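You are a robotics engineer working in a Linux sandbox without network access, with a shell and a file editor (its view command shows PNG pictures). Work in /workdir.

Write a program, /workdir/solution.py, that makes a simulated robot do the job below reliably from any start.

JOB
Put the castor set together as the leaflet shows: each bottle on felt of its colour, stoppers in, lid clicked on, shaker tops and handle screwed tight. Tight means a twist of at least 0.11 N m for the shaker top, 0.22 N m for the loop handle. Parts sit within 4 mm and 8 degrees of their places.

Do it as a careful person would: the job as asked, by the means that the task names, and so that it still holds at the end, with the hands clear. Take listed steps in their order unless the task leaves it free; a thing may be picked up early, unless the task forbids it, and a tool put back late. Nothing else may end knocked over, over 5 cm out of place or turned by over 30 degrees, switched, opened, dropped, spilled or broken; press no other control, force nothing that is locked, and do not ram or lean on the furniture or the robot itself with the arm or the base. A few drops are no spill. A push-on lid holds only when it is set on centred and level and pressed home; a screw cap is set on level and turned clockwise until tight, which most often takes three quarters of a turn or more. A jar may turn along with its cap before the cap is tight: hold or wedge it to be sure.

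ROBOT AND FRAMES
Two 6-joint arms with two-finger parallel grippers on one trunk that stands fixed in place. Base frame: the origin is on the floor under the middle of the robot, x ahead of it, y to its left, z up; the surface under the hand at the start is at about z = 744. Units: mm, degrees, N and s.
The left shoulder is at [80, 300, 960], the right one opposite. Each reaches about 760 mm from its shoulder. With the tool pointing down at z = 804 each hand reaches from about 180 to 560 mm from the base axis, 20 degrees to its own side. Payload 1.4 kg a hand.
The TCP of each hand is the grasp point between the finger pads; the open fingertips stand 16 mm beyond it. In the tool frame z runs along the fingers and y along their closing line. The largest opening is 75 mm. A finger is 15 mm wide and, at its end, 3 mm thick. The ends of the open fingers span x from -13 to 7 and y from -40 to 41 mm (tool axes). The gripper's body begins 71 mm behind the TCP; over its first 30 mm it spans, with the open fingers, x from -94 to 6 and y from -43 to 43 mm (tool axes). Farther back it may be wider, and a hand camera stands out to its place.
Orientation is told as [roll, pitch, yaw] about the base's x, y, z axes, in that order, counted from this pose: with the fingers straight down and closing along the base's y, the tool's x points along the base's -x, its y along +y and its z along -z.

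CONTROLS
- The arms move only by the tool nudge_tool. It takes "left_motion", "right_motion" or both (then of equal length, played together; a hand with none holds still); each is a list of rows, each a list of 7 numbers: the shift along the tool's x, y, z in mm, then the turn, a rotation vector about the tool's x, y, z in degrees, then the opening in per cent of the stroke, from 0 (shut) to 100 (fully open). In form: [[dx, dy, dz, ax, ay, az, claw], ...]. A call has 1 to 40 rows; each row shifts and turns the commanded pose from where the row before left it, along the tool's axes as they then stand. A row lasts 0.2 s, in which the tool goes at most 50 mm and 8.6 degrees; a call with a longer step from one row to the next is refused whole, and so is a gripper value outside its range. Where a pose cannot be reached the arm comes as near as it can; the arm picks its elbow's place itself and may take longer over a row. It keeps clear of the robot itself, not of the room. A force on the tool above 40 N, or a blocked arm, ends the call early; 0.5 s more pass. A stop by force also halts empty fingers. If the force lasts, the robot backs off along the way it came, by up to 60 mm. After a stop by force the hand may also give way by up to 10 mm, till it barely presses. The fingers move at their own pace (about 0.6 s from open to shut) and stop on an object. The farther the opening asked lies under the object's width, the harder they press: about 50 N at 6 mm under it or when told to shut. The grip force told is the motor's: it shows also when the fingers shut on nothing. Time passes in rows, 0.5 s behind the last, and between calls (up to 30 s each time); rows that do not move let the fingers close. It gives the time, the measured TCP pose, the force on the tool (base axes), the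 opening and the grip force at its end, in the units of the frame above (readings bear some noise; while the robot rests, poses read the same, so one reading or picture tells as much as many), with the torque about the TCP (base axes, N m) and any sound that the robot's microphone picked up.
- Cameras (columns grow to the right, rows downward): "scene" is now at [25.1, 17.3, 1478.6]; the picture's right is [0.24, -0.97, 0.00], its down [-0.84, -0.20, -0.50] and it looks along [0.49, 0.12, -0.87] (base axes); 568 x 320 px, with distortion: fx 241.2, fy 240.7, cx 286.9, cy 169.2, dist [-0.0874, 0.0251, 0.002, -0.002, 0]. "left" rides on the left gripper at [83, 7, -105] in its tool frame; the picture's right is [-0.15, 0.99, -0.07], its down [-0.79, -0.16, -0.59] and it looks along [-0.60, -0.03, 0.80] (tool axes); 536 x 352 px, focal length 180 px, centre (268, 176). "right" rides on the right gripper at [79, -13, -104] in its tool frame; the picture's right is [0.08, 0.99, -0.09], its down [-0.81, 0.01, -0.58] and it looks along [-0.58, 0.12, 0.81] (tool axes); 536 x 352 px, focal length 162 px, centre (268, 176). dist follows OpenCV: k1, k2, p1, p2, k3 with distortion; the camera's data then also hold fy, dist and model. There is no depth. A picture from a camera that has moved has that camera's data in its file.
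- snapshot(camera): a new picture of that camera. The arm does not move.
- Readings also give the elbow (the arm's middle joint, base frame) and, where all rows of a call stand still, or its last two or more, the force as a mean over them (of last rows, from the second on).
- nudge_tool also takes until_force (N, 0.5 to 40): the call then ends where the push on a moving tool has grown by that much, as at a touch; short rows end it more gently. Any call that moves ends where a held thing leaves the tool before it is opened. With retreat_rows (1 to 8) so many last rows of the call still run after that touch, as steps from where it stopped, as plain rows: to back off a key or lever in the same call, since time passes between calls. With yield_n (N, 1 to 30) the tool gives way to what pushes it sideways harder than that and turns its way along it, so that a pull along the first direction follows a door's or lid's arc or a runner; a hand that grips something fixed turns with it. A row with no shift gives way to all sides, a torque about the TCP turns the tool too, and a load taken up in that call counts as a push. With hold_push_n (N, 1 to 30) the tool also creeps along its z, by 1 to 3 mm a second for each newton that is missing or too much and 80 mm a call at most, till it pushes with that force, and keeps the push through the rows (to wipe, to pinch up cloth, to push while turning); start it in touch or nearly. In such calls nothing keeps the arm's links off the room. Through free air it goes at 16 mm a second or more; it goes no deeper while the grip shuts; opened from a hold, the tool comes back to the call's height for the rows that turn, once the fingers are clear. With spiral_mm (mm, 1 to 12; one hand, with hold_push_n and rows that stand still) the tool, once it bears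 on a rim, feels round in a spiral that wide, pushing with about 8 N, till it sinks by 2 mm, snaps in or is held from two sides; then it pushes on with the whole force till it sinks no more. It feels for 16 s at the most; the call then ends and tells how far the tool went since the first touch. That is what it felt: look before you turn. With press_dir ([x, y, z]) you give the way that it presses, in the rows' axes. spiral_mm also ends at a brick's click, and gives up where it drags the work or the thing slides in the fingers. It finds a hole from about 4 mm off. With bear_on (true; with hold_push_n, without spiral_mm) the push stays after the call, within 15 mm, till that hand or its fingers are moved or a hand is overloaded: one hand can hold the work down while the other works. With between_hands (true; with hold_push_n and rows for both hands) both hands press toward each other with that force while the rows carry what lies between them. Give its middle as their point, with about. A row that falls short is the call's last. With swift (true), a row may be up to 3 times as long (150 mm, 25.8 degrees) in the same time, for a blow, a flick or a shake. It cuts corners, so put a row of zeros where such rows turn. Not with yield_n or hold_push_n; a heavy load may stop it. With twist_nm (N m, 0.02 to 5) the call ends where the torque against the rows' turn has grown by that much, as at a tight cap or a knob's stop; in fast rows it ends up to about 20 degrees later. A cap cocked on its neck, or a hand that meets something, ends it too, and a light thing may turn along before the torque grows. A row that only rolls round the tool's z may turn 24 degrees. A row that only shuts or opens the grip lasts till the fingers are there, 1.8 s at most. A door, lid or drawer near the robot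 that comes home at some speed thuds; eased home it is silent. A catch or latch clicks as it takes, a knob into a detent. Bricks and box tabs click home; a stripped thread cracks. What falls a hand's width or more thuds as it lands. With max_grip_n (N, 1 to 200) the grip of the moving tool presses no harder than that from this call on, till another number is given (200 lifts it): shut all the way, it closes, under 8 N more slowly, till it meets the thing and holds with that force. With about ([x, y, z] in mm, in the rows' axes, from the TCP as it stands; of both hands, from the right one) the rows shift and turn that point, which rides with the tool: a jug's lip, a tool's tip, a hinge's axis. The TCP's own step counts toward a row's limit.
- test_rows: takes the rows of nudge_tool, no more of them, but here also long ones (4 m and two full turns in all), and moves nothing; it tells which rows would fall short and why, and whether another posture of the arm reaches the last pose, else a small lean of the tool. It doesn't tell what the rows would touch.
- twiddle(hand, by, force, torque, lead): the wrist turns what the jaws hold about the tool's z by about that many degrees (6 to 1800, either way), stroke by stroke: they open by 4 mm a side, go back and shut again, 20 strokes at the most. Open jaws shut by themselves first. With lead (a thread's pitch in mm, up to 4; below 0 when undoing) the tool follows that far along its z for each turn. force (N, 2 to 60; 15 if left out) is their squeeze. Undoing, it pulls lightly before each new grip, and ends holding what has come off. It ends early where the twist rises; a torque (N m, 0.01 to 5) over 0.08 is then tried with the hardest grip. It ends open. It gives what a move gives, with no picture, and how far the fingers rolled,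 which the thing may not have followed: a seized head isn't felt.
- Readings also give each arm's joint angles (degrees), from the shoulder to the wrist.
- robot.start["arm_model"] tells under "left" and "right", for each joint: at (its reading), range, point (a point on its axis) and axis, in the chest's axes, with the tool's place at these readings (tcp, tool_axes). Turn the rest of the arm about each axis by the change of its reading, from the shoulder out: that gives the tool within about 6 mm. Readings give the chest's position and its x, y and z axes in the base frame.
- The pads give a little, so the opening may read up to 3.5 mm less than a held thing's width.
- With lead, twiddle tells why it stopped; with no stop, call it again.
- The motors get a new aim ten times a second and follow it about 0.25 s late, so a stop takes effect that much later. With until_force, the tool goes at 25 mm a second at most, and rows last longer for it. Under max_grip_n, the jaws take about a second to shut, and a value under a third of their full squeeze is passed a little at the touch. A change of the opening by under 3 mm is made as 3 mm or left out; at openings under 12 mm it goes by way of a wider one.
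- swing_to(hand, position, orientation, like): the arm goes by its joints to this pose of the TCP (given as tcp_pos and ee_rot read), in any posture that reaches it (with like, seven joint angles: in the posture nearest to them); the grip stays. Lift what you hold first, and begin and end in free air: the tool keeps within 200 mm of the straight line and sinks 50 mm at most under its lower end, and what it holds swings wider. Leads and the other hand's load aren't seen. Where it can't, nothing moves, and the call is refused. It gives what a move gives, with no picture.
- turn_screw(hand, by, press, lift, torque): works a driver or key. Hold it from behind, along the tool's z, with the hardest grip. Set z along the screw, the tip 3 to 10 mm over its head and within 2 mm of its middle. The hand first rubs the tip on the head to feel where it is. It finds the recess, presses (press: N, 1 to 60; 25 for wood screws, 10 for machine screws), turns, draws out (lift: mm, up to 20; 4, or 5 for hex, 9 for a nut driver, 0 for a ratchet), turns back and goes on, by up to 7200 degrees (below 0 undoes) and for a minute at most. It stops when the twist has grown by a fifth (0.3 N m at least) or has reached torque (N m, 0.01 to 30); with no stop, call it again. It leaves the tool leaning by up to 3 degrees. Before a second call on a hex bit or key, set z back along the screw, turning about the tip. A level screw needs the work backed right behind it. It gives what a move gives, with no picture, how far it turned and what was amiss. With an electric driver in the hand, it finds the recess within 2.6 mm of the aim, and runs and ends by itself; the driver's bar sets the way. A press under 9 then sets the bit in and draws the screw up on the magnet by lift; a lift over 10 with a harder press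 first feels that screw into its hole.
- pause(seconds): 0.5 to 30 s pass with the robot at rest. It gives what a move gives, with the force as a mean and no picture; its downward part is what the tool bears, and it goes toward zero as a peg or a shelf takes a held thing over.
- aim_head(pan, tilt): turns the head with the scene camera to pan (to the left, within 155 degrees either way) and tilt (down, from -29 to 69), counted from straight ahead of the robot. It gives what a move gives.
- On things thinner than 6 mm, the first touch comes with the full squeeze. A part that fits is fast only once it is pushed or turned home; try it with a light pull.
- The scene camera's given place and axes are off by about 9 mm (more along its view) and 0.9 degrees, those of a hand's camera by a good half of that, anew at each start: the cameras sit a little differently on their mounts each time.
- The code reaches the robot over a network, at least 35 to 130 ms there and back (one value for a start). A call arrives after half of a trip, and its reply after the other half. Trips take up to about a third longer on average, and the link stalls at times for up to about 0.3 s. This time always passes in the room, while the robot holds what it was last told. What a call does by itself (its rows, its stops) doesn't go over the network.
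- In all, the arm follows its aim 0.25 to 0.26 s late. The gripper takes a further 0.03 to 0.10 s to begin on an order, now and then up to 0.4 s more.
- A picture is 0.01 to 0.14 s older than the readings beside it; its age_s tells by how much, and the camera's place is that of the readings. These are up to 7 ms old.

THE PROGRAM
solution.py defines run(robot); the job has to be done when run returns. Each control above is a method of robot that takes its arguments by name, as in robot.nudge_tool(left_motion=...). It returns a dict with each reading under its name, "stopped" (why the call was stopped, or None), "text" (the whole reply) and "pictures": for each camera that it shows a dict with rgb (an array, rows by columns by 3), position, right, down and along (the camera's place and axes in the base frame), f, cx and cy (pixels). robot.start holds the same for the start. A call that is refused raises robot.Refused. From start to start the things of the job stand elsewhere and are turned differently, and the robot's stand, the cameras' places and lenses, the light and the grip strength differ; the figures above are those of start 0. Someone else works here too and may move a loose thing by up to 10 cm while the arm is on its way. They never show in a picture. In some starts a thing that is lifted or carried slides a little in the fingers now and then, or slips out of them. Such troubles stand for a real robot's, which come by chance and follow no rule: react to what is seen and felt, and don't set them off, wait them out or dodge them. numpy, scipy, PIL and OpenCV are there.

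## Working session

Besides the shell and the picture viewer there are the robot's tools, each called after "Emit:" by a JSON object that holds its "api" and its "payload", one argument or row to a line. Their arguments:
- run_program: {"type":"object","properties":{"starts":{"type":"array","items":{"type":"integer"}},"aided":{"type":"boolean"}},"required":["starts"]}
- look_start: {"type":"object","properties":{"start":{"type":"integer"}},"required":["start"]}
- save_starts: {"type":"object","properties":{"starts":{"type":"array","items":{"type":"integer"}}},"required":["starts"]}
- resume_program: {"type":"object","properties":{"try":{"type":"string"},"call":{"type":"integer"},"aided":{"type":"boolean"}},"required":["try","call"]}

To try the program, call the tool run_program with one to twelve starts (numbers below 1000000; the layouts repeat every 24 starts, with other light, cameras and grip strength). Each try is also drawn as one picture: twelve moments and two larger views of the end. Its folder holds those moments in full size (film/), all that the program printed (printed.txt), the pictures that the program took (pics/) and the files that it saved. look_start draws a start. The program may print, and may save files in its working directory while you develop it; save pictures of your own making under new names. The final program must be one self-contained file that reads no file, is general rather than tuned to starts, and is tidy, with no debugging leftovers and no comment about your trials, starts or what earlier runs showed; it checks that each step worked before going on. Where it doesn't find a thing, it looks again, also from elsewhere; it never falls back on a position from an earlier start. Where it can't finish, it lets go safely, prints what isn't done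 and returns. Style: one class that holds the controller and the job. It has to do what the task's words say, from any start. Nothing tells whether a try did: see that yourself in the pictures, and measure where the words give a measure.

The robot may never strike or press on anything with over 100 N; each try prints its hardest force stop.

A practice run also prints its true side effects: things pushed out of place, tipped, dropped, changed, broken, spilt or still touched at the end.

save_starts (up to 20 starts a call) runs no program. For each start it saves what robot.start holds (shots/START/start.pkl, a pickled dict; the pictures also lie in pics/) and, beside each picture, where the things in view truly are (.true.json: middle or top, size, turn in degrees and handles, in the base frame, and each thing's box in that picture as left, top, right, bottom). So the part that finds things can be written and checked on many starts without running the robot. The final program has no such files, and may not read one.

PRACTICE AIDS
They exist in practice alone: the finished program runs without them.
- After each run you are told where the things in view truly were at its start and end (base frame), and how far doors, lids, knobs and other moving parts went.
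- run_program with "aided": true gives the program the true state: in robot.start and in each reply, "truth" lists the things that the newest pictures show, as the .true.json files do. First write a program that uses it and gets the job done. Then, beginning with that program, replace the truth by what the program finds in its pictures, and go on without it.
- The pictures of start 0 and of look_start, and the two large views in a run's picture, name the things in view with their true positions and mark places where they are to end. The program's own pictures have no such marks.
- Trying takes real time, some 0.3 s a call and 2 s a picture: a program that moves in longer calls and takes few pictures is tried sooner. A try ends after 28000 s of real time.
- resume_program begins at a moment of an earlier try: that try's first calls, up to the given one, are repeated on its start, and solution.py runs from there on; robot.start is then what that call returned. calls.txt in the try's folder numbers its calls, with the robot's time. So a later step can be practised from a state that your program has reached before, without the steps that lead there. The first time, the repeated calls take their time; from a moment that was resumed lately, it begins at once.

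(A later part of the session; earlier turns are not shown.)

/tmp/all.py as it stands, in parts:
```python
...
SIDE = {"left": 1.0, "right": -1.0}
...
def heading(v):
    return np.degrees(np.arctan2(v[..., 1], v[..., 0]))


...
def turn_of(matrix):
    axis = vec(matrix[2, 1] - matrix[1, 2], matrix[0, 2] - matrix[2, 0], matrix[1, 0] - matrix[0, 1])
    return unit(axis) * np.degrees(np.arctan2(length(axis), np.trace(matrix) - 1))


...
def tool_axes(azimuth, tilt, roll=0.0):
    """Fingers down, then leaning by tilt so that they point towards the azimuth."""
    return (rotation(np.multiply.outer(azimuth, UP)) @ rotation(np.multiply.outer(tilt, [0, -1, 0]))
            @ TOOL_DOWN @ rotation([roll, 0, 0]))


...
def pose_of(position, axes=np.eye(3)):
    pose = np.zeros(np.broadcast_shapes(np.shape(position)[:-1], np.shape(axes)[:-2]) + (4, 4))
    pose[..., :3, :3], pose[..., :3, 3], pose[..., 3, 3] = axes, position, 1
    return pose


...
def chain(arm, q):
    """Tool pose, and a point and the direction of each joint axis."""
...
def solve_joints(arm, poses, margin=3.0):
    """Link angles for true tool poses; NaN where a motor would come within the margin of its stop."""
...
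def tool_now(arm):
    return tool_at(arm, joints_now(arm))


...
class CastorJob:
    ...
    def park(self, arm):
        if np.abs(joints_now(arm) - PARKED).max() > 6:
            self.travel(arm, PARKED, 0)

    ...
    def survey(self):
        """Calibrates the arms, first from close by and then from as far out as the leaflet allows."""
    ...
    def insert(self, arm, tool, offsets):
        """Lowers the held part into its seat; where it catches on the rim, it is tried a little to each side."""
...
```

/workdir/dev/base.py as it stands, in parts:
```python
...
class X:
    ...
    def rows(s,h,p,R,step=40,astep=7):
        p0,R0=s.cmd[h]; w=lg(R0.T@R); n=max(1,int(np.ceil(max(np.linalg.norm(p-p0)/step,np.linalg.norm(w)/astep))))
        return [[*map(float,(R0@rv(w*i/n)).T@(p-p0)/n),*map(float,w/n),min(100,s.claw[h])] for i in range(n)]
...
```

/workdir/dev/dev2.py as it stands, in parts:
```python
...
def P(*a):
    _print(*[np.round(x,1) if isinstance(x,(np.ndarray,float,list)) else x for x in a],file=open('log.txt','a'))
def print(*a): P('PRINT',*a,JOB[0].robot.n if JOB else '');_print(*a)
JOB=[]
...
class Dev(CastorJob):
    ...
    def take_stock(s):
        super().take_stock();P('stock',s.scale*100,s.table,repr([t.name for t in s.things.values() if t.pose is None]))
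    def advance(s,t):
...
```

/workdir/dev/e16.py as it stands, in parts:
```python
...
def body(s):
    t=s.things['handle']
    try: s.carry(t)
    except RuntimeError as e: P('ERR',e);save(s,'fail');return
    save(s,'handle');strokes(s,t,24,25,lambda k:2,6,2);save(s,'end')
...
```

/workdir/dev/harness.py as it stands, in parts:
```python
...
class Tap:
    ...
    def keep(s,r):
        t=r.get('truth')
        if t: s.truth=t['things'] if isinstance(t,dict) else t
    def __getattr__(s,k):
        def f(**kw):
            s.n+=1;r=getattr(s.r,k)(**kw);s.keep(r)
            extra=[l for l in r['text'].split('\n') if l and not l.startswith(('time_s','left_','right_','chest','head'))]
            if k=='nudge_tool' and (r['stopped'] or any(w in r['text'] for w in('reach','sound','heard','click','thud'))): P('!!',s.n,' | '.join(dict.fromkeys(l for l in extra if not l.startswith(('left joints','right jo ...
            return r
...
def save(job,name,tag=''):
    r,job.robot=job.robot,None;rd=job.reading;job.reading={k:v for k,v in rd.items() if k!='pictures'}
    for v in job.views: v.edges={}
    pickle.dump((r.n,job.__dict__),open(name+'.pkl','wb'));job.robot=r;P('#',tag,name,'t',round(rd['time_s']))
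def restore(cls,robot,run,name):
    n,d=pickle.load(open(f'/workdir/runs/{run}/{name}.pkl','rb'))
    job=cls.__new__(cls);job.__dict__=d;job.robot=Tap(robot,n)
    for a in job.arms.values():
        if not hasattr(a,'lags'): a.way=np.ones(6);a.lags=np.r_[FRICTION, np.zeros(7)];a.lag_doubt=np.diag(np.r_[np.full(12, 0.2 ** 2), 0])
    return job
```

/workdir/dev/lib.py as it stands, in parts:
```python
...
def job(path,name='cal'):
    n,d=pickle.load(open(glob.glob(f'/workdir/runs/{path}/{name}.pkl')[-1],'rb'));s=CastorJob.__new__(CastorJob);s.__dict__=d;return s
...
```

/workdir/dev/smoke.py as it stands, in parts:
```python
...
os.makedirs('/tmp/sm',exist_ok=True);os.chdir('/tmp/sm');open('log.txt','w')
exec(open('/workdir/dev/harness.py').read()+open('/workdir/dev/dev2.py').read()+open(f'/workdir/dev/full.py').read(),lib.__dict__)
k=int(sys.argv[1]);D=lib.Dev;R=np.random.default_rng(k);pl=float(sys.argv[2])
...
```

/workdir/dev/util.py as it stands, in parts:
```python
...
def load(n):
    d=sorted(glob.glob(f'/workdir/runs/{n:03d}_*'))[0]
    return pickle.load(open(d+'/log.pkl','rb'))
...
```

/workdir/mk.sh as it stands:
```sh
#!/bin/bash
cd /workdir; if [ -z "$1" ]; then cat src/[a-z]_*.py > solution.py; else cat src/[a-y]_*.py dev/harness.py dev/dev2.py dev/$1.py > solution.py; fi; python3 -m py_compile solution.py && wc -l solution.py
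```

View /workdir/v.png

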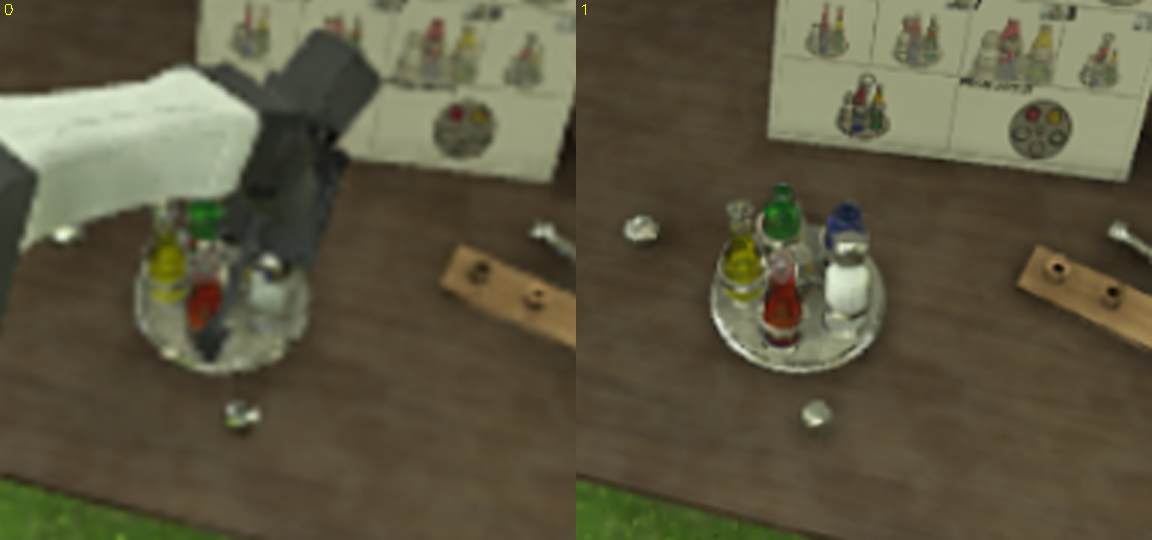

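```bash
cd /workdir && cat src/d_shapes.py src/e_fit.py src/f_find.py; cat dev/e7.py | head -20; ls -la dev/sv; df -h /workdir | tail -1
```

```text
# ---------------------------------------------------------------- the parts' shapes
# A shape has convex pieces, which fill its space; its outline is drawn from solids and wires.

MAP_STEP = 2.0
WORK_AREA = ((210, -520), (830, 660))
LEAFLET = (420, 315)
TABLE_DEPTH = 450.0                                       # how far the table reaches in front of the leaflet
LOOP, LOOP_WIDTH, LOOP_WIRE = 112.0, 51.2, 7.6            # the handle's loop: height of its middle, and size
KNOB, KNOB_WIDTH = 21.5, 13.0                             # the lid's knob
SOCKETS = (vec(-70, 0, 0), vec(-10, 0, 0))
SEATS = {name: 55 * bearing(72.0 * i) for i, name in enumerate(("yellow", "red", "white", "blue", "green"))}


def circle(radius, z, centre=(0, 0, 0), count=24):
    return bearing(np.arange(count) * 360 / count) * radius + UP * z + centre


def hoop(section, centre=(0, 0, 0), count=48):
    """A round wire whose cross-section has the given (radius, height) corners."""
    return np.stack([circle(r, z, centre, count) for r, z in section], 1)


def hoop_pieces(wire):
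    return [np.vstack([wire[i - 4], wire[i]]) for i in range(0, len(wire), 4)]


def lathe(profile, centre=(0, 0, 0)):
    """Convex pieces of a turned body; the profile lists (radius, height) from the foot up."""
    return [np.vstack([circle(*low, centre), circle(*high, centre)]) for low, high in zip(profile, profile[1:])]


def box(*spans):
    return np.array(list(itertools.product(*spans)), float)


def spread(area, step, z):
    """A level grid over an area given by its lower and upper corner."""
    return box(*[np.arange(low, high + 1e-6, step) for low, high in zip(*area)], [z])


def skin_of(pieces, spacing=3.0):
    """Points that cover the surface of convex pieces."""
    points = []
    for piece in pieces:
        for corners in piece[ConvexHull(piece, qhull_options="QJ").simplices]:
            n = int(length(corners - np.roll(corners, 1, 0)).max() / spacing) + 1
            a, b = np.triu_indices(n + 1)
            points.append(np.c_[a, b - a, n - b] @ corners / n)
    return thinned(np.vstack(points), spacing)


def thinned(points, spacing):
    return points[np.unique(np.floor(points / spacing) @ [1, 1e3, 1e6], return_index=True)[1]]


def make_shape(profile, wires=(), more=(), solids=None):
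    pieces = lathe(profile) + list(more)
    skin = skin_of(pieces)
    return Record(pieces=pieces, solids=lathe(profile) if solids is None else solids, wires=list(wires), skin=skin,
                  profile=np.array(profile, float), height=skin[:, 2].max(), radius=length(skin[:, :2]).max())


def frame_shape():
    rings = [hoop([(20.3, 0), (20.3, 7.2), (24.2, 8.7), (24.2, 0)], seat) for seat in SEATS.values()]
    tops = [ring[:, 1:3] for ring in rings]
    spokes = [np.linspace(seat * 0.26, seat * 0.55, 8)[:, None] + np.cross(UP, unit(seat)) * [[3.2], [-3.2]] + UP * 7
              for seat in SEATS.values()]
    return make_shape([(13.5, 0), (13.5, 8), (11.7, 16), (12, 27.3)], tops + spokes + [hoop([(4.5, 26)], count=16),
                      hoop([(12, 27)], count=24)], [piece for ring in rings for piece in hoop_pieces(ring)])


def stand_shape():
    column = [(14, 15), (7, 26), (10, 34), (8, 39), (12, 43), (12, 45), (3.8, 45.1), (3.8, 83)]
    plate = [(90, 0), (90, 7), (85, 15)]
    felts = [hoop([(19.5, 20.7)], seat) for seat in SEATS.values()]
    rims = [lathe([(23.5, 15), (22, 23)], seat)[0] for seat in SEATS.values()]
    shape = make_shape(column, felts + [hoop(plate[1:], count=96)], lathe(plate) + rims, lathe(column)[-3:])
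    return shape


def holder_shape():
    board = box((-100, 100), (-30, 30), (0, 12))
    sockets = [lathe([(11, 12), (11, 28)], at)[0] for at in SOCKETS]
    return make_shape([(1, 0), (1, 12)], [hoop([(6.8, 28)], at, 32) for at in SOCKETS],
                      [board, box((57, 63), (-3, 3), (12, 22))] + sockets, [board[1::2]])


def handle_shape():
    section = circle(LOOP_WIRE / 2, 0, count=8)[:, :2] + [(LOOP_WIDTH - LOOP_WIRE) / 2, 0]
    loop = hoop(section)[..., [0, 2, 1]] + UP * LOOP
    return make_shape([(12, 0), (12, 13), (7, 16), (6, 48), (11, 58), (11, 69), (5.5, 80), (4.5, 88)], [loop],
                      hoop_pieces(loop))


SHAPES = {
    "stand": stand_shape(),
    "frame": frame_shape(),
    "bottle": make_shape([(19, 0), (19, 58), (10, 86), (10, 104)], [hoop([(6.5, 104)])]),
    "shaker": make_shape([(19, 0), (19, 60), (12, 72), (12, 90)], [hoop([(8.5, 90)])]),
    "jar": make_shape([(19, 0), (19, 60), (15, 65), (15, 82)], [hoop([(12, 82)])]),
    "stopper": make_shape([(6, 0), (6.5, 14), (9.8, 15), (9.8, 19), (7, 22), (11, 27), (10.5, 38), (4.5, 45)]),
    "top": make_shape([(15.7, 0), (15.5, 13), (14.3, 17), (11, 20.5), (6, 23)]),
    "lid": make_shape([(19, 0), (18.5, 13.5), (15, 18), (3, 22), (6.5, 27.5), (2.5, 33)], [hoop([(18.3, 13.5)])]),
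    "handle": handle_shape(),
    "holder": holder_shape(),
}


# ---------------------------------------------------------------- fitting outlines to pictures

def sample(image, pixels):
    """Bilinear look-up; zero outside the image."""
    flat = np.ascontiguousarray(pixels, np.float32).reshape(-1, 2)
    grid = np.resize(flat, (-(-len(flat) // 1024), 1024, 2))
    values = cv2.remap(image, grid, None, cv2.INTER_LINEAR).reshape((-1,) + image.shape[2:])
    return values[:len(flat)].reshape(pixels.shape[:-1] + image.shape[2:])


def edge_field(view, blur):
    """Edge direction as a doubled angle, scaled by the edge's strength against its surroundings."""
    if blur not in view.edges:
        rgb = cv2.GaussianBlur(np.sqrt(view.rgb.astype(np.float32) + 8), (0, 0), blur)
        grey = rgb.mean(2, keepdims=True)
        mixed = grey + 2.0 * (rgb - grey)
        gx, gy = cv2.Scharr(mixed, -1, 1, 0) / 32, cv2.Scharr(mixed, -1, 0, 1) / 32
        xx, xy, yy = (gx * gx).mean(2), (gx * gy).mean(2), (gy * gy).mean(2)
        strength = np.sqrt(xx + yy) + 1e-6
        around = cv2.GaussianBlur(cv2.dilate(strength, np.ones((5, 5))), (0, 0), 1.5 * blur)
        view.edges[blur] = np.dstack([xx - yy, 2 * xy]) * (view.clear / (strength * (around + 0.12 / blur)))[..., None]
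    return view.edges[blur]


def hull_of(view, points):
    """A convex piece as the view sees it, or None where it is not in front of the camera."""
    pixels = project(view, points)
    front = pixels[:, 0] > -1e4
    if front.sum() < 3:
        return None
    points, pixels = points[front], pixels[front]
    order = cv2.convexHull(pixels.astype(np.float32), returnPoints=False).ravel()
    corners = pixels[order]
    sides = np.roll(corners, -1, 0) - corners
    normals = unit(sides[:, ::-1] * [1, -1])
    return Record(points=points[order], corners=corners, sides=length(sides), normals=normals,
                  offsets=(normals * corners).sum(1), depth=length(points.mean(0) - view.pose[:3, 3]))


def hulls_of(view, pieces, pose):
    return [hull for hull in (hull_of(view, apply(pose, piece)) for piece in pieces) if hull]


def outside(hull, pixels):
    return (pixels @ hull.normals.T - hull.offsets).max(1)


def paint(view, hulls, grow=0):
    mask = np.zeros(view.rgb.shape[:2], np.uint8)
    for hull in hulls:
        cv2.fillConvexPoly(mask, np.round(hull.corners * 8).astype(np.int32), 1, cv2.LINE_8, 3)
    return cv2.dilate(mask, np.ones((2 * grow + 1, 2 * grow + 1))) > 0


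def outline(view, shape, pose, covers=()):
    """Visible points of a shape's silhouette and wires, with their normals in the picture."""
    hulls = hulls_of(view, shape.solids, pose)
    points, normals = [np.zeros((0, 3))], [np.zeros((0, 2))]
    for hull in hulls:
        run = np.r_[0, np.cumsum(hull.sides)]
        at = np.arange(0, run[-1] - 0.1, max(1.5, run[-1] / 120))
        side = np.searchsorted(run, at, "right") - 1
        share = ((at - run[side]) / hull.sides[side])[:, None]
        along = hull.points[side] * (1 - share) + np.roll(hull.points, -1, 0)[side] * share
        beyond = project(view, along) + 0.2 * hull.normals[side]
        bare = np.ones(len(along), bool)
        for other in hulls:
            bare &= outside(other, beyond) > 0
        points.append(along[bare])
        normals.append(hull.normals[side][bare])
    for wire in shape.wires:
        wire = apply(pose, wire)
        pixels = project(view, wire)
        across = unit(np.gradient(pixels.mean(1), axis=0))[:, ::-1] * [1, -1]
        for side in (1, -1)[:wire.shape[1]]:
            along = wire[np.arange(len(wire)), (side * (pixels * across[:, None]).sum(2)).argmax(1)]
            bare = np.ones(len(along), bool)
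            for hull in hulls if wire.shape[1] > 1 else ():
                bare &= (outside(hull, project(view, along)) > 0) | (length(along - view.pose[:3, 3]) < hull.depth)
            points.append(along[bare])
            normals.append(across[bare])
    points, normals = np.vstack(points), np.vstack(normals)
    if not len(points):
        return points, normals
    pixels, depth = project(view, points), length(points - view.pose[:3, 3])
    seen = sample(view.clear, pixels) > 0.99
    for hull in covers:
        seen &= (outside(hull, pixels) > 1) | (depth < hull.depth)
    return points[seen], normals[seen]


def agreement(view, points, normals, changes, blur):
    """How well the edges lie along an outline, summed over its points, after each of many changes of pose."""
    if not len(points):
        return np.zeros(len(changes))
    camera = (inverse(view.pose) @ changes)[:, :3].astype(np.float32)
    local = camera.reshape(-1, 4) @ np.c_[points, np.ones(len(points))].T.astype(np.float32)
    x, y, z = np.swapaxes(local.reshape(len(changes), 3, -1), 0, 1)
    gain = np.float32(view.f) / np.maximum(z, 1)
    field = cv2.remap(edge_field(view, blur), x * gain + float(view.centre[0]), y * gain + float(view.centre[1]),
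                      cv2.INTER_LINEAR)
    nx, ny = normals.T.astype(np.float32)
    return field.reshape(len(changes), -1) @ np.c_[nx * nx - ny * ny, 2 * nx * ny].ravel()


def covers_in(view, things):
    return [hull for thing in things for hull in hulls_of(view, thing.shape.pieces, thing.pose)]


def support(view, shape, pose, others=()):
    """The mean edge agreement of a shape in one view, give or take 2 mm; None if too little of it is in sight."""
    points, normals = outline(view, shape, pose, covers_in(view, others))
    moves = pose_of(box(*[np.linspace(-2, 2, 7)] * 2, [0]) @ view.pose[:3, :3].T)
    return agreement(view, points, normals, moves, 0.75).max() / len(points) if len(points) > 20 else None


def fit_shape(views, shape, pose, reach, others=(), pivot=None, axes=np.eye(3), trust=0.0):
    """Moves a shape until its outline lies on the edges of all views.

    reach holds how far to search: shift along and turn about the axes, and per cent of size.
    trust is what a change by the whole reach costs.  The score is the mean edge agreement.
    """
    reach = np.r_[reach, np.zeros(7 - len(reach))].astype(float)
    pivot = pose[:3, 3] if pivot is None else pivot
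    covers = [covers_in(view, others) for view in views]
    random = np.random.default_rng(0)

    def changes(steps):
        turn = Rotation.from_rotvec(steps[:, 3:6] @ axes.T, degrees=True).as_matrix()
        change = np.tile(np.eye(4), (len(steps), 1, 1))
        change[:, :3, :3] = turn * (1 + steps[:, 6, None, None] / 100)
        change[:, :3, 3] = pivot + steps[:, :3] @ axes.T - change[:, :3, :3] @ pivot
        return change

    def scorer(step, blur, most):
        base = changes(step[None])[0]
        outlines = [outline(view, shape, base @ pose, cover) for view, cover in zip(views, covers)]
        count = sum(len(points) for points, _ in outlines)
        skip = count // most + 1

        def scores(steps):
            change = changes(steps) @ inverse(base)
            return sum(agreement(view, points[::skip], normals[::skip], change, blur)
                       for view, (points, normals) in zip(views, outlines)) * skip / max(count, 30)
        return scores, count

    def cost(steps):
        return trust * ((steps / np.maximum(reach, 1e-9)) ** 2).sum(1)

    crowd = np.vstack([np.zeros(7), random.uniform(-1, 1, (1500, 7)) * reach])
    best = crowd[:1]
    for blur, rounds in ((1.6, (40, 30, 20)), (0.75, (25, 20, 15, 12)), (0.75, (12, 10, 10, 8))):
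        scores, count = scorer(best[0], blur, 600 if blur > 1 else 2000)
        for kept in rounds:
            best = crowd[np.argsort(cost(crowd) - scores(crowd))[:kept]]
            a, b, c = best[random.integers(kept, size=(3, 300))]
            jitter = random.normal(size=(300, 7)) * reach * random.uniform(0, 0.06 * blur ** 2, (300, 1))
            crowd = np.vstack([best, np.clip(a + (b - c) * random.uniform(0, 1, (300, 1)) + jitter, -reach, reach)])
    return Record(pose=changes(best[:1])[0] @ pose, step=best[0], score=scores(best[:1])[0], count=count)


# ---------------------------------------------------------------- finding things

def best_views(views, spot, count=12):
    worth = np.array([sight(view.tool, spot) if view.arm else 1 for view in views]) + 1e-6
    return [views[i] for i in np.argsort(-worth)[:count] if worth[i] > 0.15 * worth.max()]


def overhead(views, z):
    """A view from straight above, merged from the others at one height; it also tells where the table is bare."""
    spots = spread(WORK_AREA, MAP_STEP, z)
    rows = len(np.unique(spots[:, 0]))
    middle = (np.abs(spots[:, :2] - [470, 50]) < [140, 400]).all(1)
    colour, odd, weight = 0, 0.02, 0.02
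    for view in views:
        pixels = project(view, spots)
        trust = sample(view.clear, pixels) * np.minimum(280 / length(spots - view.pose[:3, 3]), 1) ** 3
        if np.count_nonzero(trust) > 1000:
            seen = sample(np.log(view.rgb + np.float32(12)), pixels)
            off = seen - np.median(seen[np.argsort(trust * (1 + 9 * middle))[-min(np.count_nonzero(trust), 25000):]], 0)
            odd += trust * np.minimum(length(2.5 * off - 1.5 * off.mean(1, keepdims=True)) / 0.8, 1)
            colour, weight = colour + trust[:, None] * seen, weight + trust
    rgb = np.clip(np.exp((colour + 0.08) / weight[:, None]) - 12, 0, 255).astype(np.uint8).reshape(rows, -1, 3)
    height = 20000.0
    return Record(rgb=rgb, odd=(odd / weight).astype(np.float32).reshape(rows, -1), arm=None, edges={},
                  clear=np.ones(rgb.shape[:2], np.float32), f=height / MAP_STEP, centre=np.zeros(2),
                  pose=pose_of(spots[0] + UP * height, [[0, 1, 0], [1, 0, 0], [0, 0, -1]]))


def hues(rgb):
    """How much colours look like each of the felts' colours."""
    r, g, b = np.moveaxis(np.log(np.asarray(rgb, np.float32) + 12), -1, 0)
    high, low = np.maximum, np.minimum
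    return {"yellow": low(r, g) - b - abs(r - g - 0.1), "red": r - high(g, b) - 0.1, "blue": b - high(r, g),
            "green": g - high(r, b) + 0.1, "white": 0.4 - np.ptp([r, g, b], axis=0)}


def colour_at(views, points):
    seen = [sample(view.rgb, pixels)[sample(view.clear, pixels) > 0.99]
            for view in best_views(views, points[0]) for pixels in [project(view, points)]]
    return np.median(np.vstack(seen + [np.zeros(3)]), 0)


def scan(views, shape, axes, spots):
    """Edge agreement of a shape that is turned one way, at each of many spots."""
    scores = np.zeros(len(spots))
    tiles = np.floor(spots[:, :2] / (130 if views[0].arm else 300)) @ [1, 100]
    for here in (tiles == tile for tile in np.unique(tiles)):
        middle, count = spots[here].mean(0), 10
        moves = pose_of(spots[here] - middle)
        for view in best_views(views, middle):
            points, normals = outline(view, shape, pose_of(middle, axes))
            skip = len(points) // (50 if view.arm else 140) + 1
            scores[here] += agreement(view, points[::skip], normals[::skip], moves, 1.6)
            count += len(points) / skip
        scores[here] /= count
    return scores


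def peaks(spots, scores, count, apart):
    """Indices of the best spots that lie apart from each other."""
    scores, found = scores.copy(), []
    while len(found) < count and len(scores) and scores.max() > -np.inf:
        found.append(scores.argmax())
        scores[length((spots - spots[found[-1]])[:, :2]) < apart] = -np.inf
    return found


def rough_poses(views, kind, scale, spots, count, lying=False):
    """The likeliest poses of a kind of part, upright or lying, at spots on the surface that bears it."""
    shape, way = SHAPES[kind], WAYS[kind]
    rest = lying_pose(kind) if lying else np.eye(4)
    period = 360 if lying else 360 / way.symmetry
    yaws = np.arange(0, period, 250 / max(shape.radius, lying * shape.height / 2.5)) if period > 20 else [0]
    poses = [pose_of(np.zeros(3), rotation(UP * yaw) * scale) @ rest for yaw in yaws]
    if len(yaws) > 1:
        views = [overhead(views, spots[0, 2] + (shape.radius if lying and kind != "handle" else 9) * scale)]
    scores = np.array([scan(views, shape, pose[:3, :3], spots + pose[:3, 3]) for pose in poses])
    return [shifted(poses[scores[:, i].argmax()], spots[i]) for i in peaks(spots, scores.max(0), count, 22)]


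def refine(views, kind, pose, others, reach=4.0):
    """Fits a part near a pose, leaving it the freedom that it has where it rests."""
    shape, fit = SHAPES[kind], Record(pose=pose)
    views = best_views(views, middle_of(kind, pose), 14)
    if upright(pose):
        return fit_shape(views, shape, pose, [reach, reach, 4, 0, 0, 4 * (WAYS[kind].symmetry < ROUND)], others, trust=0.02)
    roll = 35 * (kind == "handle")
    for span in ([reach + 2, 10, reach + 2, 12, 7, roll], [3, 3, 3, 4, 3, roll / 2]):
        fit = fit_shape(views, shape, fit.pose, span, others, apply(fit.pose, UP * 0.7 * shape.height),
                        orthonormal(fit.pose[:3, :3]), 0.01)
    return fit


def split_view(view, shape, pose, others):
    """Masks a held part in a view, and adds a view of that part in the tool's frame."""
    hulls, depth = hulls_of(view, shape.pieces, pose), length(pose[:3, 3] - view.pose[:3, 3])
    hidden = paint(view, [hull for hull in covers_in(view, others) if hull.depth < depth])
    view.in_hand = Record(**{**vars(view), "edges": {}, "pose": inverse(view.tool) @ view.pose, "clear": view.clear * ~hidden})
    view.clear = view.clear * ~paint(view, hulls, 2)


def fit_in_hand(views, kind, grip):
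    """How a part sits between the pads.  The simplest account that fits is taken: as before, slid, or swung too."""
    views, axis = [view.in_hand for view in views], unit(grip[:3, 2])
    axes = np.eye(3) if abs(axis[1]) > 0.3 else orthonormal(np.c_[np.cross([0, 1, 0], axis), [0, 1, 0], axis])
    skew_, roll = {"handle": (12, 30), "frame": (2, 4)}.get(kind, (1, 0))
    fits = [fit_shape(views, SHAPES[kind], grip, reach, (), PAD, axes, 0.02)
            for reach in ([1.2, 0.8, 1.2], [1, 0.8, 14, skew_, 0, roll], [4, 1.5, 14, skew_, 14, roll])]
    fits[0].pose = grip
    enough = (0.9 if kind == "handle" else 0.85) * max(fit.score for fit in fits) - 0.03
    return next(fit for fit in fits[kind == "handle":] + fits if fit.score > enough or fit.score < 0.05)


def body_hues(views, pose):
    return hues(colour_at(views, apply(pose, circle(8, 35, count=8))))


def skin_now(thing):
    return apply(thing.pose, thing.shape.skin)


def free_spots(spots, bodies, gap):
    """Those spots that lie at least a gap outside the ground plan of each of the bodies."""
    for points in bodies:
        sides = ConvexHull(points[:, :2], qhull_options="QJ").equations
        spots = spots[(spots[:, :2] @ sides[:, :2].T + sides[:, 2]).max(1) > gap]
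    return spots


def find_stand(views, spots, scale=None):
    """The stand is where four strong colours lie on a ring; the blue one tells how it is turned."""
    top = overhead(views, spots[0, 2] + 18)
    colours = hues(cv2.GaussianBlur(top.rgb, (0, 0), 4))
    radius = length(SEATS["blue"]) * (scale or 1)
    ring = cv2.circle(np.zeros((61, 61), np.uint8), (30, 30), int(radius / MAP_STEP), 1, 1)
    around = [cv2.dilate(colours[name], ring) for name in SEATS if name != "white"]
    foot = spots[sample(np.min(around, 0) + np.mean(around, 0), project(top, spots)).argmax()]
    yaws = np.arange(0.0, 360, 3)
    yaw = yaws[sample(colours["blue"], project(top, foot + radius * bearing(yaws))).argmax()] - heading(SEATS["blue"])
    fit = Record(pose=pose_of(foot, rotation(UP * yaw) * (scale or 1)))
    for reach in [[12, 12, 3, 0, 0, 10]] if scale else [[10, 10, 16, 0, 0, 8, 10], [3, 3, 3, 1.5, 1.5, 2, 2]]:
        fit = fit_shape(best_views(views, foot, 16), SHAPES["stand"], fit.pose, reach)
    return fit


class Dev(CastorJob):
    def look(s,arm=None,tag=''):
        v=super().look(arm);v.tag=tag;v.poses={k:t.pose.copy() for k,t in s.things.items()};v.truth=s.robot.truth;LOG.append(v);return v
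    def tr(s,t):
        c=[x for x in s.robot.truth if NAMES.get(x['name'])==t.name.rstrip('2')]
        if not c: return ''
        m=apply(t.pose,[0,0,t.shape.height/2]);x=min(c,key=lambda x:length(m-x['centre']));return f"est-true {m-x['centre']} tilt {x['tilt']} yaw {x['yaw']} {x['foot_top_z']}"
    def pick(s,a,t,P):
        w=GRIPS[t.kind][1]*s.scale;a.claw=w+18;s.park(s.arms[OTHER[a.hand]]);yaw=3*(t.kind in('frame','stand'))
        s.travel(a,shifted(P,UP*45));vs=[s.look(a,'hover '+t.name)]
        f=fit_shape(vs,t.shape,t.pose,[8,8,0,0,0,yaw]);t.pose=f.pose;P=shifted(P,f.step[:3]);print(' hover fit',f.step,round(f.score,2),s.tr(t))
        s.glide(a,P);n=s.robot.n;e0=s.settle(a,P,tries=0);e=s.settle(a,P,within=1.5);print(' at',e0,e,s.robot.n-n)
        vs=[s.look(a,'at '+t.name)];f=fit_shape(vs,t.shape,t.pose,[3,3,0,0,0,yaw]);t.pose=f.pose;print(' at fit',f.step,round(f.score,2))
        s.bear(a,still=0);T0=tool_now(a);s.set_claw(a,0);T=tool_now(a);print(' width',a.opening,w,'moved',T[:3,3]-T0[:3,3])
        g=inverse(T)@t.pose;c=apply(g,[0,0,GRIPS[t.kind][0]+8]);ax=unit(g[:3,2]);print(' off',c,ax)
        a.grip=shifted(turned(g,turn_between(ax,unit(ax*[1,0,1])),c),[0,-c[1],0]);a.held=t
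        expect_weight(a,dict(frame=3,bottle=1.3,shaker=1.2,jar=1.2,stand=7).get(t.kind,.3))
        s.glide(a,shifted(P,UP*40));print(' lift',a.lags,s.reading[a.hand+'_wrist_force'],a.opening);s.carried(a)
        v=s.look(a,'held '+t.name);f=fit_shape([v],t.shape,t.pose,[3,3,0]);print(' held fit',f.step,round(f.score,2),s.tr(t))
    def level(s,a,P,foot,yaw=None):
total 690320
drwxr-xr-x 2 agent agent     4096 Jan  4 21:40 .
drwxr-xr-x 3 agent agent     4096 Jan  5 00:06 ..
-rw-r--r-- 1 agent agent 61487776 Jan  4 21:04 1.pkl
-rw-r--r-- 1 agent agent 61495847 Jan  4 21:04 10.pkl
-rw-r--r-- 1 agent agent 63882385 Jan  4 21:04 14.pkl
-rw-r--r-- 1 agent agent 61513141 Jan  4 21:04 15.pkl
-rw-r--r-- 1 agent agent 63864316 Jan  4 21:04 2.pkl
-rw-r--r-- 1 agent agent 63861952 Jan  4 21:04 20.pkl
-rw-r--r-- 1 agent agent 63869114 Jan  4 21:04 22.pkl
-rw-r--r-- 1 agent agent 63877704 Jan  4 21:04 23.pkl
-rw-r--r-- 1 agent agent 61471046 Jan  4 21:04 3.pkl
-rw-r--r-- 1 agent agent 63860432 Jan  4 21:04 5.pkl
-rw-r--r-- 1 agent agent 63864543 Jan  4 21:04 7.pkl
-rw-r--r-- 1 agent agent  1419934 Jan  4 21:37 d1.pkl
-rw-r--r-- 1 agent agent  1427843 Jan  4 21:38 d10.pkl
-rw-r--r-- 1 agent agent  1169873 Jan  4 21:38 d14.pkl
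-rw-r--r-- 1 agent agent  1445299 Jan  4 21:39 d15.pkl
-rw-r--r-- 1 agent agent  1151804 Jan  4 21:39 d2.pkl
-rw-r--r-- 1 agent agent  1149440 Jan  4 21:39 d20.pkl
-rw-r--r-- 1 agent agent  1156440 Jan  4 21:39 d22.pkl
-rw-r--r-- 1 agent agent  1165192 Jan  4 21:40 d23.pkl
-rw-r--r-- 1 agent agent  1403204 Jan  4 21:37 d3.pkl
-rw-r--r-- 1 agent agent  1147920 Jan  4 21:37 d5.pkl
-rw-r--r-- 1 agent agent  1152031 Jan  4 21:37 d7.pkl
/dev/vda        252G  5.8G   76G   8% /
```

```bash
cd /workdir && python3 - <<'E'
import sys;sys.path.insert(0,'dev');from ed import *
sub('/workdir/dev/harness.py',"""s.n+=1;r=getattr(s.r,k)(**kw);s.keep(r)
""","""s.n+=1;r=getattr(s.r,k)(**kw);s.keep(r);fr=sys._getframe(1);st=[]
            while fr and fr.f_code.co_name not in('run','assemble','advance','main'): st.append(fr.f_code.co_name);fr=fr.f_back
            pickle.dump(dict(n=s.n,k=k,kw=kw,r={a:b for a,b in r.items() if a not in('pictures','truth')},truth=s.truth,st=list(dict.fromkeys(st[::-1])),arms={h:dict(aim=a.aim,lags=a.lags,way=a.way,claw=a.claw) for h,a in JOB[0].arms.items()} if JOB else None),open('calls.pkl','ab'))
""")
sub('/workdir/dev/dev2.py',"""        super().take_stock();P('stock',s.scale*100,s.table,repr([t.name for t in s.things.values() if t.pose is None]))""","""        save(s,'sv');super().take_stock();P('stock',s.scale*100,s.table,repr([t.name for t in s.things.values() if t.pose is None]))""")
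sub('/workdir/dev/harness.py',"job.robot=Tap(robot,n)\n","job.robot=Tap(robot,n);JOB[:]=[job]\n")
E
cat > dev/e20.py <<'E'
def main(robot):
    s=Dev(Tap(robot));s.survey();save(s,'sv');out=[];rng=np.random.default_rng(int(robot.start['left_tcp_pos'][0]*10))
    for a in s.arms.values(): s.park(a)
    for a in s.arms.values():
        n=0
        while n<45:
            tip=rng.uniform([150,-330,780],[520,100,1050])*[1,SIDE[a.hand],1]
            q=solve_joints(a,pose_of(tip,tool_axes(heading(tip-a.points[0])+rng.uniform(-80,80),rng.uniform(-50,90))),3)
            if np.isnan(q[0]) or q[0]<50: continue
            n+=1;mid=q.copy();mid[0]=25;end=q.copy();end[0]=min(100,a.limits[0,1]-4);path=np.vstack([np.linspace(a.aim,mid,11)[1:],np.linspace(mid,end,31)[1:]]);rows=[];c=a.command
            for x in path:
                T=chain(a,x)[0];st=inverse(c)@T;c=T;rows.append([*map(float,st[:3,3]),*map(float,turn_of(st[:3,:3])),100.])
            try: out.append((a.hand,path,robot.test_rows(**{a.hand+'_motion':rows})['text']))
            except robot.Refused as e: P(e)
    pickle.dump(out,open('body.pkl','wb'))
E
./mk.sh e20
```

```text
2032 solution.py
```

Emit:
{"api": "run_program", "payload": {
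  "starts": [5,16,4,6,8,11],
  "aided": true
}}

```text
start 5: the program ran to its end; ended at 261 s after 206 calls; force stops 0; side effects: none; picture: runs/033_start5/film.png
truly, at the start (base frame, mm): castor stand middle [573.0, 48.0, 776.0], turned 173.0 degrees; bottle frame middle [339.0, -133.0, 747.0], turned -111.0 degrees; red vinegar bottle middle [414.0, 320.0, 787.0], turned 109.0 degrees; yellow oil bottle middle [574.0, 240.0, 787.0], turned 180.0 degrees; green pepper shaker middle [580.0, 483.0, 780.0], turned 161.0 degrees; white salt shaker middle [349.0, 150.0, 780.0], turned 17.0 degrees; blue mustard jar middle [511.0, 263.0, 775.0], turned 85.0 degrees; glass stopper middle [568.0, -330.0, 755.0], turned -48.0 degrees; glass stopper middle [461.0, -178.0, 755.0], turned -169.0 degrees; shaker top middle [391.0, 34.0, 744.0], turned 15.0 degrees; shaker top middle [377.0, 417.0, 744.0], turned 27.0 degrees; mustard lid middle [331.0, 205.0, 749.0], turned 68.0 degrees; loop handle middle [601.0, -190.0, 745.0], turned -34.0 degrees; stopper holder middle [528.0, -219.0, 747.0], turned -98.0 degrees
truly, at the end (base frame, mm): castor stand middle [573.0, 48.0, 776.0], turned 173.0 degrees; bottle frame middle [339.0, -133.0, 747.0], turned -111.0 degrees; red vinegar bottle middle [414.0, 320.0, 787.0], turned 109.0 degrees; yellow oil bottle middle [574.0, 240.0, 787.0], turned 180.0 degrees; green pepper shaker middle [580.0, 483.0, 780.0], turned 161.0 degrees; white salt shaker middle [349.0, 150.0, 780.0], turned 17.0 degrees; blue mustard jar middle [511.0, 263.0, 775.0], turned 85.0 degrees; glass stopper middle [568.0, -330.0, 755.0], turned -48.0 degrees; glass stopper middle [461.0, -178.0, 755.0], turned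 -169.0 degrees; shaker top middle [391.0, 34.0, 744.0], turned 15.0 degrees; shaker top middle [377.0, 417.0, 744.0], turned 27.0 degrees; mustard lid middle [331.0, 205.0, 749.0], turned 68.0 degrees; loop handle middle [601.0, -190.0, 745.0], turned -34.0 degrees

start 16: the program ran to its end; ended at 239 s after 206 calls; force stops 0; side effects: none; picture: runs/033_start16/film.png
truly, at the start (base frame, mm): castor stand middle [424.0, 189.0, 776.0], turned -119.0 degrees; bottle frame middle [425.0, -224.0, 746.0], turned -60.0 degrees; red vinegar bottle middle [381.0, 344.0, 787.0], turned -170.0 degrees; yellow oil bottle middle [252.0, 417.0, 787.0], turned 18.0 degrees; green pepper shaker middle [598.0, 348.0, 780.0], turned 19.0 degrees; white salt shaker middle [413.0, 448.0, 780.0], turned 97.0 degrees; blue mustard jar middle [258.0, 326.0, 775.0], turned -66.0 degrees; glass stopper middle [564.0, -153.0, 768.0], turned 54.0 degrees; glass stopper middle [602.0, 193.0, 755.0], turned 43.0 degrees; shaker top middle [345.0, 505.0, 744.0], turned 72.0 degrees; shaker top middle [415.0, 549.0, 744.0], turned 84.0 degrees; mustard lid middle [592.0, 285.0, 749.0], turned 7.0 degrees; loop handle middle [677.0, -42.0, 742.0], turned -105.0 degrees; stopper holder middle [578.0, -89.0, 746.0], turned -79.0 degrees
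truly, at the end (base frame, mm): castor stand middle [424.0, 189.0, 776.0], turned -119.0 degrees; bottle frame middle [425.0, -224.0, 746.0], turned -60.0 degrees; red vinegar bottle middle [381.0, 344.0, 787.0], turned -170.0 degrees; yellow oil bottle middle [252.0, 417.0, 787.0], turned 18.0 degrees; green pepper shaker middle [598.0, 348.0, 780.0], turned 19.0 degrees; white salt shaker middle [413.0, 448.0, 780.0], turned 97.0 degrees; blue mustard jar middle [258.0, 326.0, 775.0], turned -66.0 degrees; glass stopper middle [564.0, -153.0, 768.0], turned 54.0 degrees; glass stopper middle [602.0, 193.0, 755.0], turned 43.0 degrees; shaker top middle [345.0, 505.0, 744.0], turned 72.0 degrees; shaker top middle [415.0, 549.0, 744.0], turned 84.0 degrees; mustard lid middle [592.0, 285.0, 749.0], turned 7.0 degrees; loop handle middle [677.0, -42.0, 742.0], turned -105.0 degrees

start 4: the program ran to its end; ended at 258 s after 206 calls; force stops 0; side effects: none; picture: runs/033_start4/film.png
truly, at the start (base frame, mm): castor stand middle [457.0, 10.0, 779.0], turned -108.0 degrees; bottle frame middle [344.0, -222.0, 749.0], turned 82.0 degrees; red vinegar bottle middle [469.0, 209.0, 791.0], turned -149.0 degrees; yellow oil bottle middle [355.0, 98.0, 791.0], turned 76.0 degrees; green pepper shaker middle [359.0, 269.0, 783.0], turned 55.0 degrees; white salt shaker middle [647.0, 283.0, 783.0], turned -48.0 degrees; blue mustard jar middle [567.0, 279.0, 779.0], turned -55.0 degrees; glass stopper middle [464.0, -351.0, 758.0], turned -142.0 degrees; glass stopper middle [574.0, -275.0, 758.0], turned 49.0 degrees; shaker top middle [320.0, 12.0, 747.0], turned 66.0 degrees; shaker top middle [609.0, 467.0, 747.0], turned -10.0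 degrees; mustard lid middle [440.0, 413.0, 752.0], turned -116.0 degrees; loop handle middle [563.0, -161.0, 750.0], turned 99.0 degrees; stopper holder middle [496.0, -220.0, 749.0], turned -90.0 degrees
truly, at the end (base frame, mm): castor stand middle [457.0, 10.0, 779.0], turned -108.0 degrees; bottle frame middle [344.0, -222.0, 749.0], turned 82.0 degrees; red vinegar bottle middle [469.0, 209.0, 791.0], turned -149.0 degrees; yellow oil bottle middle [355.0, 98.0, 791.0], turned 76.0 degrees; green pepper shaker middle [359.0, 269.0, 783.0], turned 55.0 degrees; white salt shaker middle [647.0, 283.0, 783.0], turned -48.0 degrees; blue mustard jar middle [567.0, 279.0, 779.0], turned -55.0 degrees; glass stopper middle [464.0, -351.0, 758.0], turned -142.0 degrees; glass stopper middle [574.0, -275.0, 758.0], turned 49.0 degrees; shaker top middle [320.0, 12.0, 747.0], turned 66.0 degrees; shaker top middle [609.0, 467.0, 747.0], turned -10.0 degrees; mustard lid middle [440.0, 413.0, 752.0], turned -116.0 degrees; loop handle middle [563.0, -161.0, 750.0], turned 99.0 degrees

start 6: the program ran to its end; ended at 248 s after 206 calls; force stops 0; side effects: none; picture: runs/033_start6/film.png
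truly, at the start (base frame, mm): castor stand middle [534.0, 76.0, 772.0], turned -113.0 degrees; bottle frame middle [375.0, -208.0, 745.0], turned -114.0 degrees; red vinegar bottle middle [325.0, 344.0, 782.0], turned 108.0 degrees; yellow oil bottle middle [392.0, 402.0, 782.0], turned 39.0 degrees; green pepper shaker middle [365.0, 156.0, 776.0], turned 3.0 degrees; white salt shaker middle [527.0, 306.0, 776.0], turned -142.0 degrees; blue mustard jar middle [402.0, 283.0, 772.0], turned 40.0 degrees; glass stopper middle [525.0, 221.0, 753.0], turned 80.0 degrees; glass stopper middle [645.0, -126.0, 753.0], turned 124.0 degrees; shaker top middle [447.0, 239.0, 743.0], turned -43.0 degrees; shaker top middle [314.0, 193.0, 743.0], turned -45.0 degrees; mustard lid middle [327.0, 458.0, 748.0], turned 24.0 degrees; loop handle middle [533.0, -166.0, 745.0], turned 150.0 degrees; stopper holder middle [588.0, -171.0, 745.0], turned -87.0 degrees
truly, at the end (base frame, mm): castor stand middle [534.0, 76.0, 772.0], turned -113.0 degrees; bottle frame middle [375.0, -208.0, 745.0], turned -114.0 degrees; red vinegar bottle middle [325.0, 344.0, 782.0], turned 108.0 degrees; yellow oil bottle middle [392.0, 402.0, 782.0], turned 39.0 degrees; green pepper shaker middle [365.0, 156.0, 776.0], turned 3.0 degrees; white salt shaker middle [527.0, 306.0, 776.0], turned -142.0 degrees; blue mustard jar middle [402.0, 283.0, 772.0], turned 40.0 degrees; glass stopper middle [525.0, 221.0, 753.0], turned 80.0 degrees; glass stopper middle [645.0, -126.0, 753.0], turned 124.0 degrees; shaker top middle [447.0, 239.0, 743.0], turned -43.0 degrees; shaker top middle [314.0, 193.0, 743.0], turned -45.0 degrees; mustard lid middle [327.0, 458.0, 748.0], turned 24.0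 degrees; loop handle middle [533.0, -166.0, 745.0], turned 150.0 degrees

start 8: the program ran to its end; ended at 258 s after 206 calls; force stops 0; side effects: none; picture: runs/033_start8/film.png
truly, at the start (base frame, mm): castor stand middle [481.0, -38.0, 778.0], turned 165.0 degrees; bottle frame middle [320.0, -292.0, 751.0], turned -149.0 degrees; red vinegar bottle middle [469.0, 152.0, 788.0], turned -104.0 degrees; yellow oil bottle middle [495.0, 406.0, 788.0], turned 158.0 degrees; green pepper shaker middle [352.0, 397.0, 781.0], turned -178.0 degrees; white salt shaker middle [652.0, 43.0, 781.0], turned -109.0 degrees; blue mustard jar middle [393.0, 132.0, 778.0], turned -77.0 degrees; glass stopper middle [457.0, -318.0, 759.0], turned -4.0 degrees; glass stopper middle [651.0, -95.0, 759.0], turned -52.0 degrees; shaker top middle [412.0, 393.0, 749.0], turned 142.0 degrees; shaker top middle [523.0, 97.0, 749.0], turned -30.0 degrees; mustard lid middle [300.0, 25.0, 754.0], turned -101.0 degrees; loop handle middle [463.0, -437.0, 748.0], turned -120.0 degrees; stopper holder middle [585.0, -301.0, 751.0], turned -47.0 degrees
truly, at the end (base frame, mm): castor stand middle [481.0, -38.0, 778.0], turned 165.0 degrees; bottle frame middle [320.0, -292.0, 751.0], turned -149.0 degrees; red vinegar bottle middle [469.0, 152.0, 788.0], turned -104.0 degrees; yellow oil bottle middle [495.0, 406.0, 788.0], turned 158.0 degrees; green pepper shaker middle [352.0, 397.0, 781.0], turned -178.0 degrees; white salt shaker middle [652.0, 43.0, 781.0], turned -109.0 degrees; blue mustard jar middle [393.0, 132.0, 778.0], turned -77.0 degrees; glass stopper middle [457.0, -318.0, 759.0], turned -4.0 degrees; glass stopper middle [651.0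, -95.0, 759.0], turned -52.0 degrees; shaker top middle [412.0, 393.0, 749.0], turned 142.0 degrees; shaker top middle [523.0, 97.0, 749.0], turned -30.0 degrees; mustard lid middle [300.0, 25.0, 754.0], turned -101.0 degrees; loop handle middle [463.0, -437.0, 748.0], turned -120.0 degrees

start 11: the program ran to its end; ended at 234 s after 206 calls; force stops 0; side effects: none; picture: runs/033_start11/film.png
truly, at the start (base frame, mm): castor stand middle [428.0, 48.0, 786.0], turned -73.0 degrees; bottle frame middle [313.0, -159.0, 761.0], turned -168.0 degrees; red vinegar bottle middle [438.0, 237.0, 796.0], turned 147.0 degrees; yellow oil bottle middle [556.0, 181.0, 796.0], turned -8.0 degrees; green pepper shaker middle [305.0, 265.0, 790.0], turned 152.0 degrees; white salt shaker middle [390.0, 258.0, 790.0], turned -155.0 degrees; blue mustard jar middle [533.0, 245.0, 786.0], turned -121.0 degrees; glass stopper middle [503.0, -291.0, 768.0], turned -160.0 degrees; glass stopper middle [303.0, 77.0, 768.0], turned 6.0 degrees; shaker top middle [638.0, 411.0, 759.0], turned -56.0 degrees; shaker top middle [475.0, 431.0, 759.0], turned -58.0 degrees; mustard lid middle [562.0, 311.0, 763.0], turned -157.0 degrees; loop handle middle [371.0, -314.0, 757.0], turned 59.0 degrees; stopper holder middle [457.0, -238.0, 761.0], turned -150.0 degrees
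truly, at the end (base frame, mm): castor stand middle [428.0, 48.0, 786.0], turned -73.0 degrees; bottle frame middle [313.0, -159.0, 761.0], turned -168.0 degrees; red vinegar bottle middle [438.0, 237.0, 796.0], turned 147.0 degrees; yellow oil bottle middle [556.0, 181.0, 796.0], turned -8.0 degrees; green pepper shaker middle [305.0, 265.0, 790.0], turned 152.0 degrees; white salt shaker middle [390.0, 258.0, 790.0], turned -155.0 degrees; blue mustard jar middle [533.0, 245.0, 786.0], turned -121.0 degrees; glass stopper middle [503.0, -291.0, 768.0], turned -160.0 degrees; glass stopper middle [303.0, 77.0, 768.0], turned 6.0 degrees; shaker top middle [638.0, 411.0, 759.0], turned -56.0 degrees; shaker top middle [475.0, 431.0, 759.0], turned -58.0 degrees; mustard lid middle [562.0, 311.0, 763.0], turned -157.0 degrees; loop handle middle [371.0, -314.0, 757.0], turned 59.0 degrees
```

```bash
cd /workdir/dev && export OPENBLAS_NUM_THREADS=1 && cat > a40.py <<'E'
from lib import *
import re,collections
D=[];C=collections.Counter()
for r in glob.glob('/workdir/runs/033_*'):
    s=job(r.split('/')[-1],'sv');s.views=[]
    for h,path,t in pickle.load(open(r+'/body.pkl','rb')):
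        C[re.sub(r'[-\d.]+','#',t)[:150]]+=1;D.append((s.arms[h],path,t))
print(D[0][0].limits,D[0][0].points)
for k,v in C.most_common(8): print(v,k)
for a,p,t in [d for d in D if 'body' in d[2]][:2]: print(t[:500])
pickle.dump(D,open('/tmp/body.pkl','wb'))
s=job('032_start5','c1172');a=s.arms['right'];print(a.motors,tool_now(a),chain(a,a.motors)[1])
E
python3 a40.py
```

```text
[[-148.  173.]
 [ -88.  118.]
 [  24.  175.]
 [ -88.   88.]
 [   2.  178.]
 [-118.  118.]] [[  59.9   300.1   919.2 ]
 [  79.86  300.07  960.1 ]
 [  79.89  300.14 1224.06]
 [ 324.86  300.09 1284.11]
 [ 398.91  300.11 1323.7 ]
 [ 434.18  300.16 1284.14]]
33 right hand would fall short: row #, # (row #: the arm would meet the robot's body; short by # mm and # degrees; no clear posture reaches the last pose
24 right hand would fall short: row #, #, #, #, #, #, #, #, #, #, # (row #: the arm would meet the robot's body; short by # mm and # degrees; no clear po
23 left hand would fall short: row #, #, #, #, #, #, #, #, #, #, #, # (row #: the arm would meet the robot's body; short by # mm and # degrees; no clear 
21 left hand would fall short: row #, #, #, #, #, #, #, #, #, #, #, #, # (row #: the arm would meet the robot's body; short by # mm and # degrees; no cle
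21 left hand would fall short: row #, # (row #: the arm would meet the robot's body; short by # mm and # degrees; no clear posture reaches the last pose 
20 right hand would fall short: row #, #, #, #, #, #, #, #, #, #, #, # (row #: the arm would meet the robot's body; short by # mm and # degrees; no clear
19 left hand would fall short: row #, #, #, #, #, #, #, #, #, # (row #: the arm would meet the robot's body; short by # mm and # degrees; no clear postur
19 right hand would fall short: row # (row #: the arm would meet the robot's body; short by # mm and # degrees; no clear posture reaches the last pose fr
left hand would fall short: row 28, 29, 30, 31, 32, 33, 34, 35, 36, 37, 38, 39, 40 (row 28: the arm would meet the robot's body; short by 7.0 mm and 1.0 degrees; no clear posture reaches the last pose from here)
left hand would fall short: row 35, 36, 37, 38, 39, 40 (row 35: the arm would meet the robot's body; short by 13.0 mm and 2.0 degrees; no clear posture reaches the last pose from here)
[ 67.87  46.21  89.46   9.48 119.53  33.3 ] [[ -0.59  -0.4    0.7  307.64]
 [ -0.29   0.91   0.28 173.53]
 [ -0.75  -0.03  -0.66 808.45]
 [  0.     0.     0.     1.  ]] [[  60.   -300.    919.1 ]
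 [  67.57 -281.47  960.  ]
 [ 139.28 -104.92 1142.71]
 [ 220.03   93.35 1009.35]
 [ 248.17  162.57  971.27]
 [ 258.66  142.17  923.5 ]]
```

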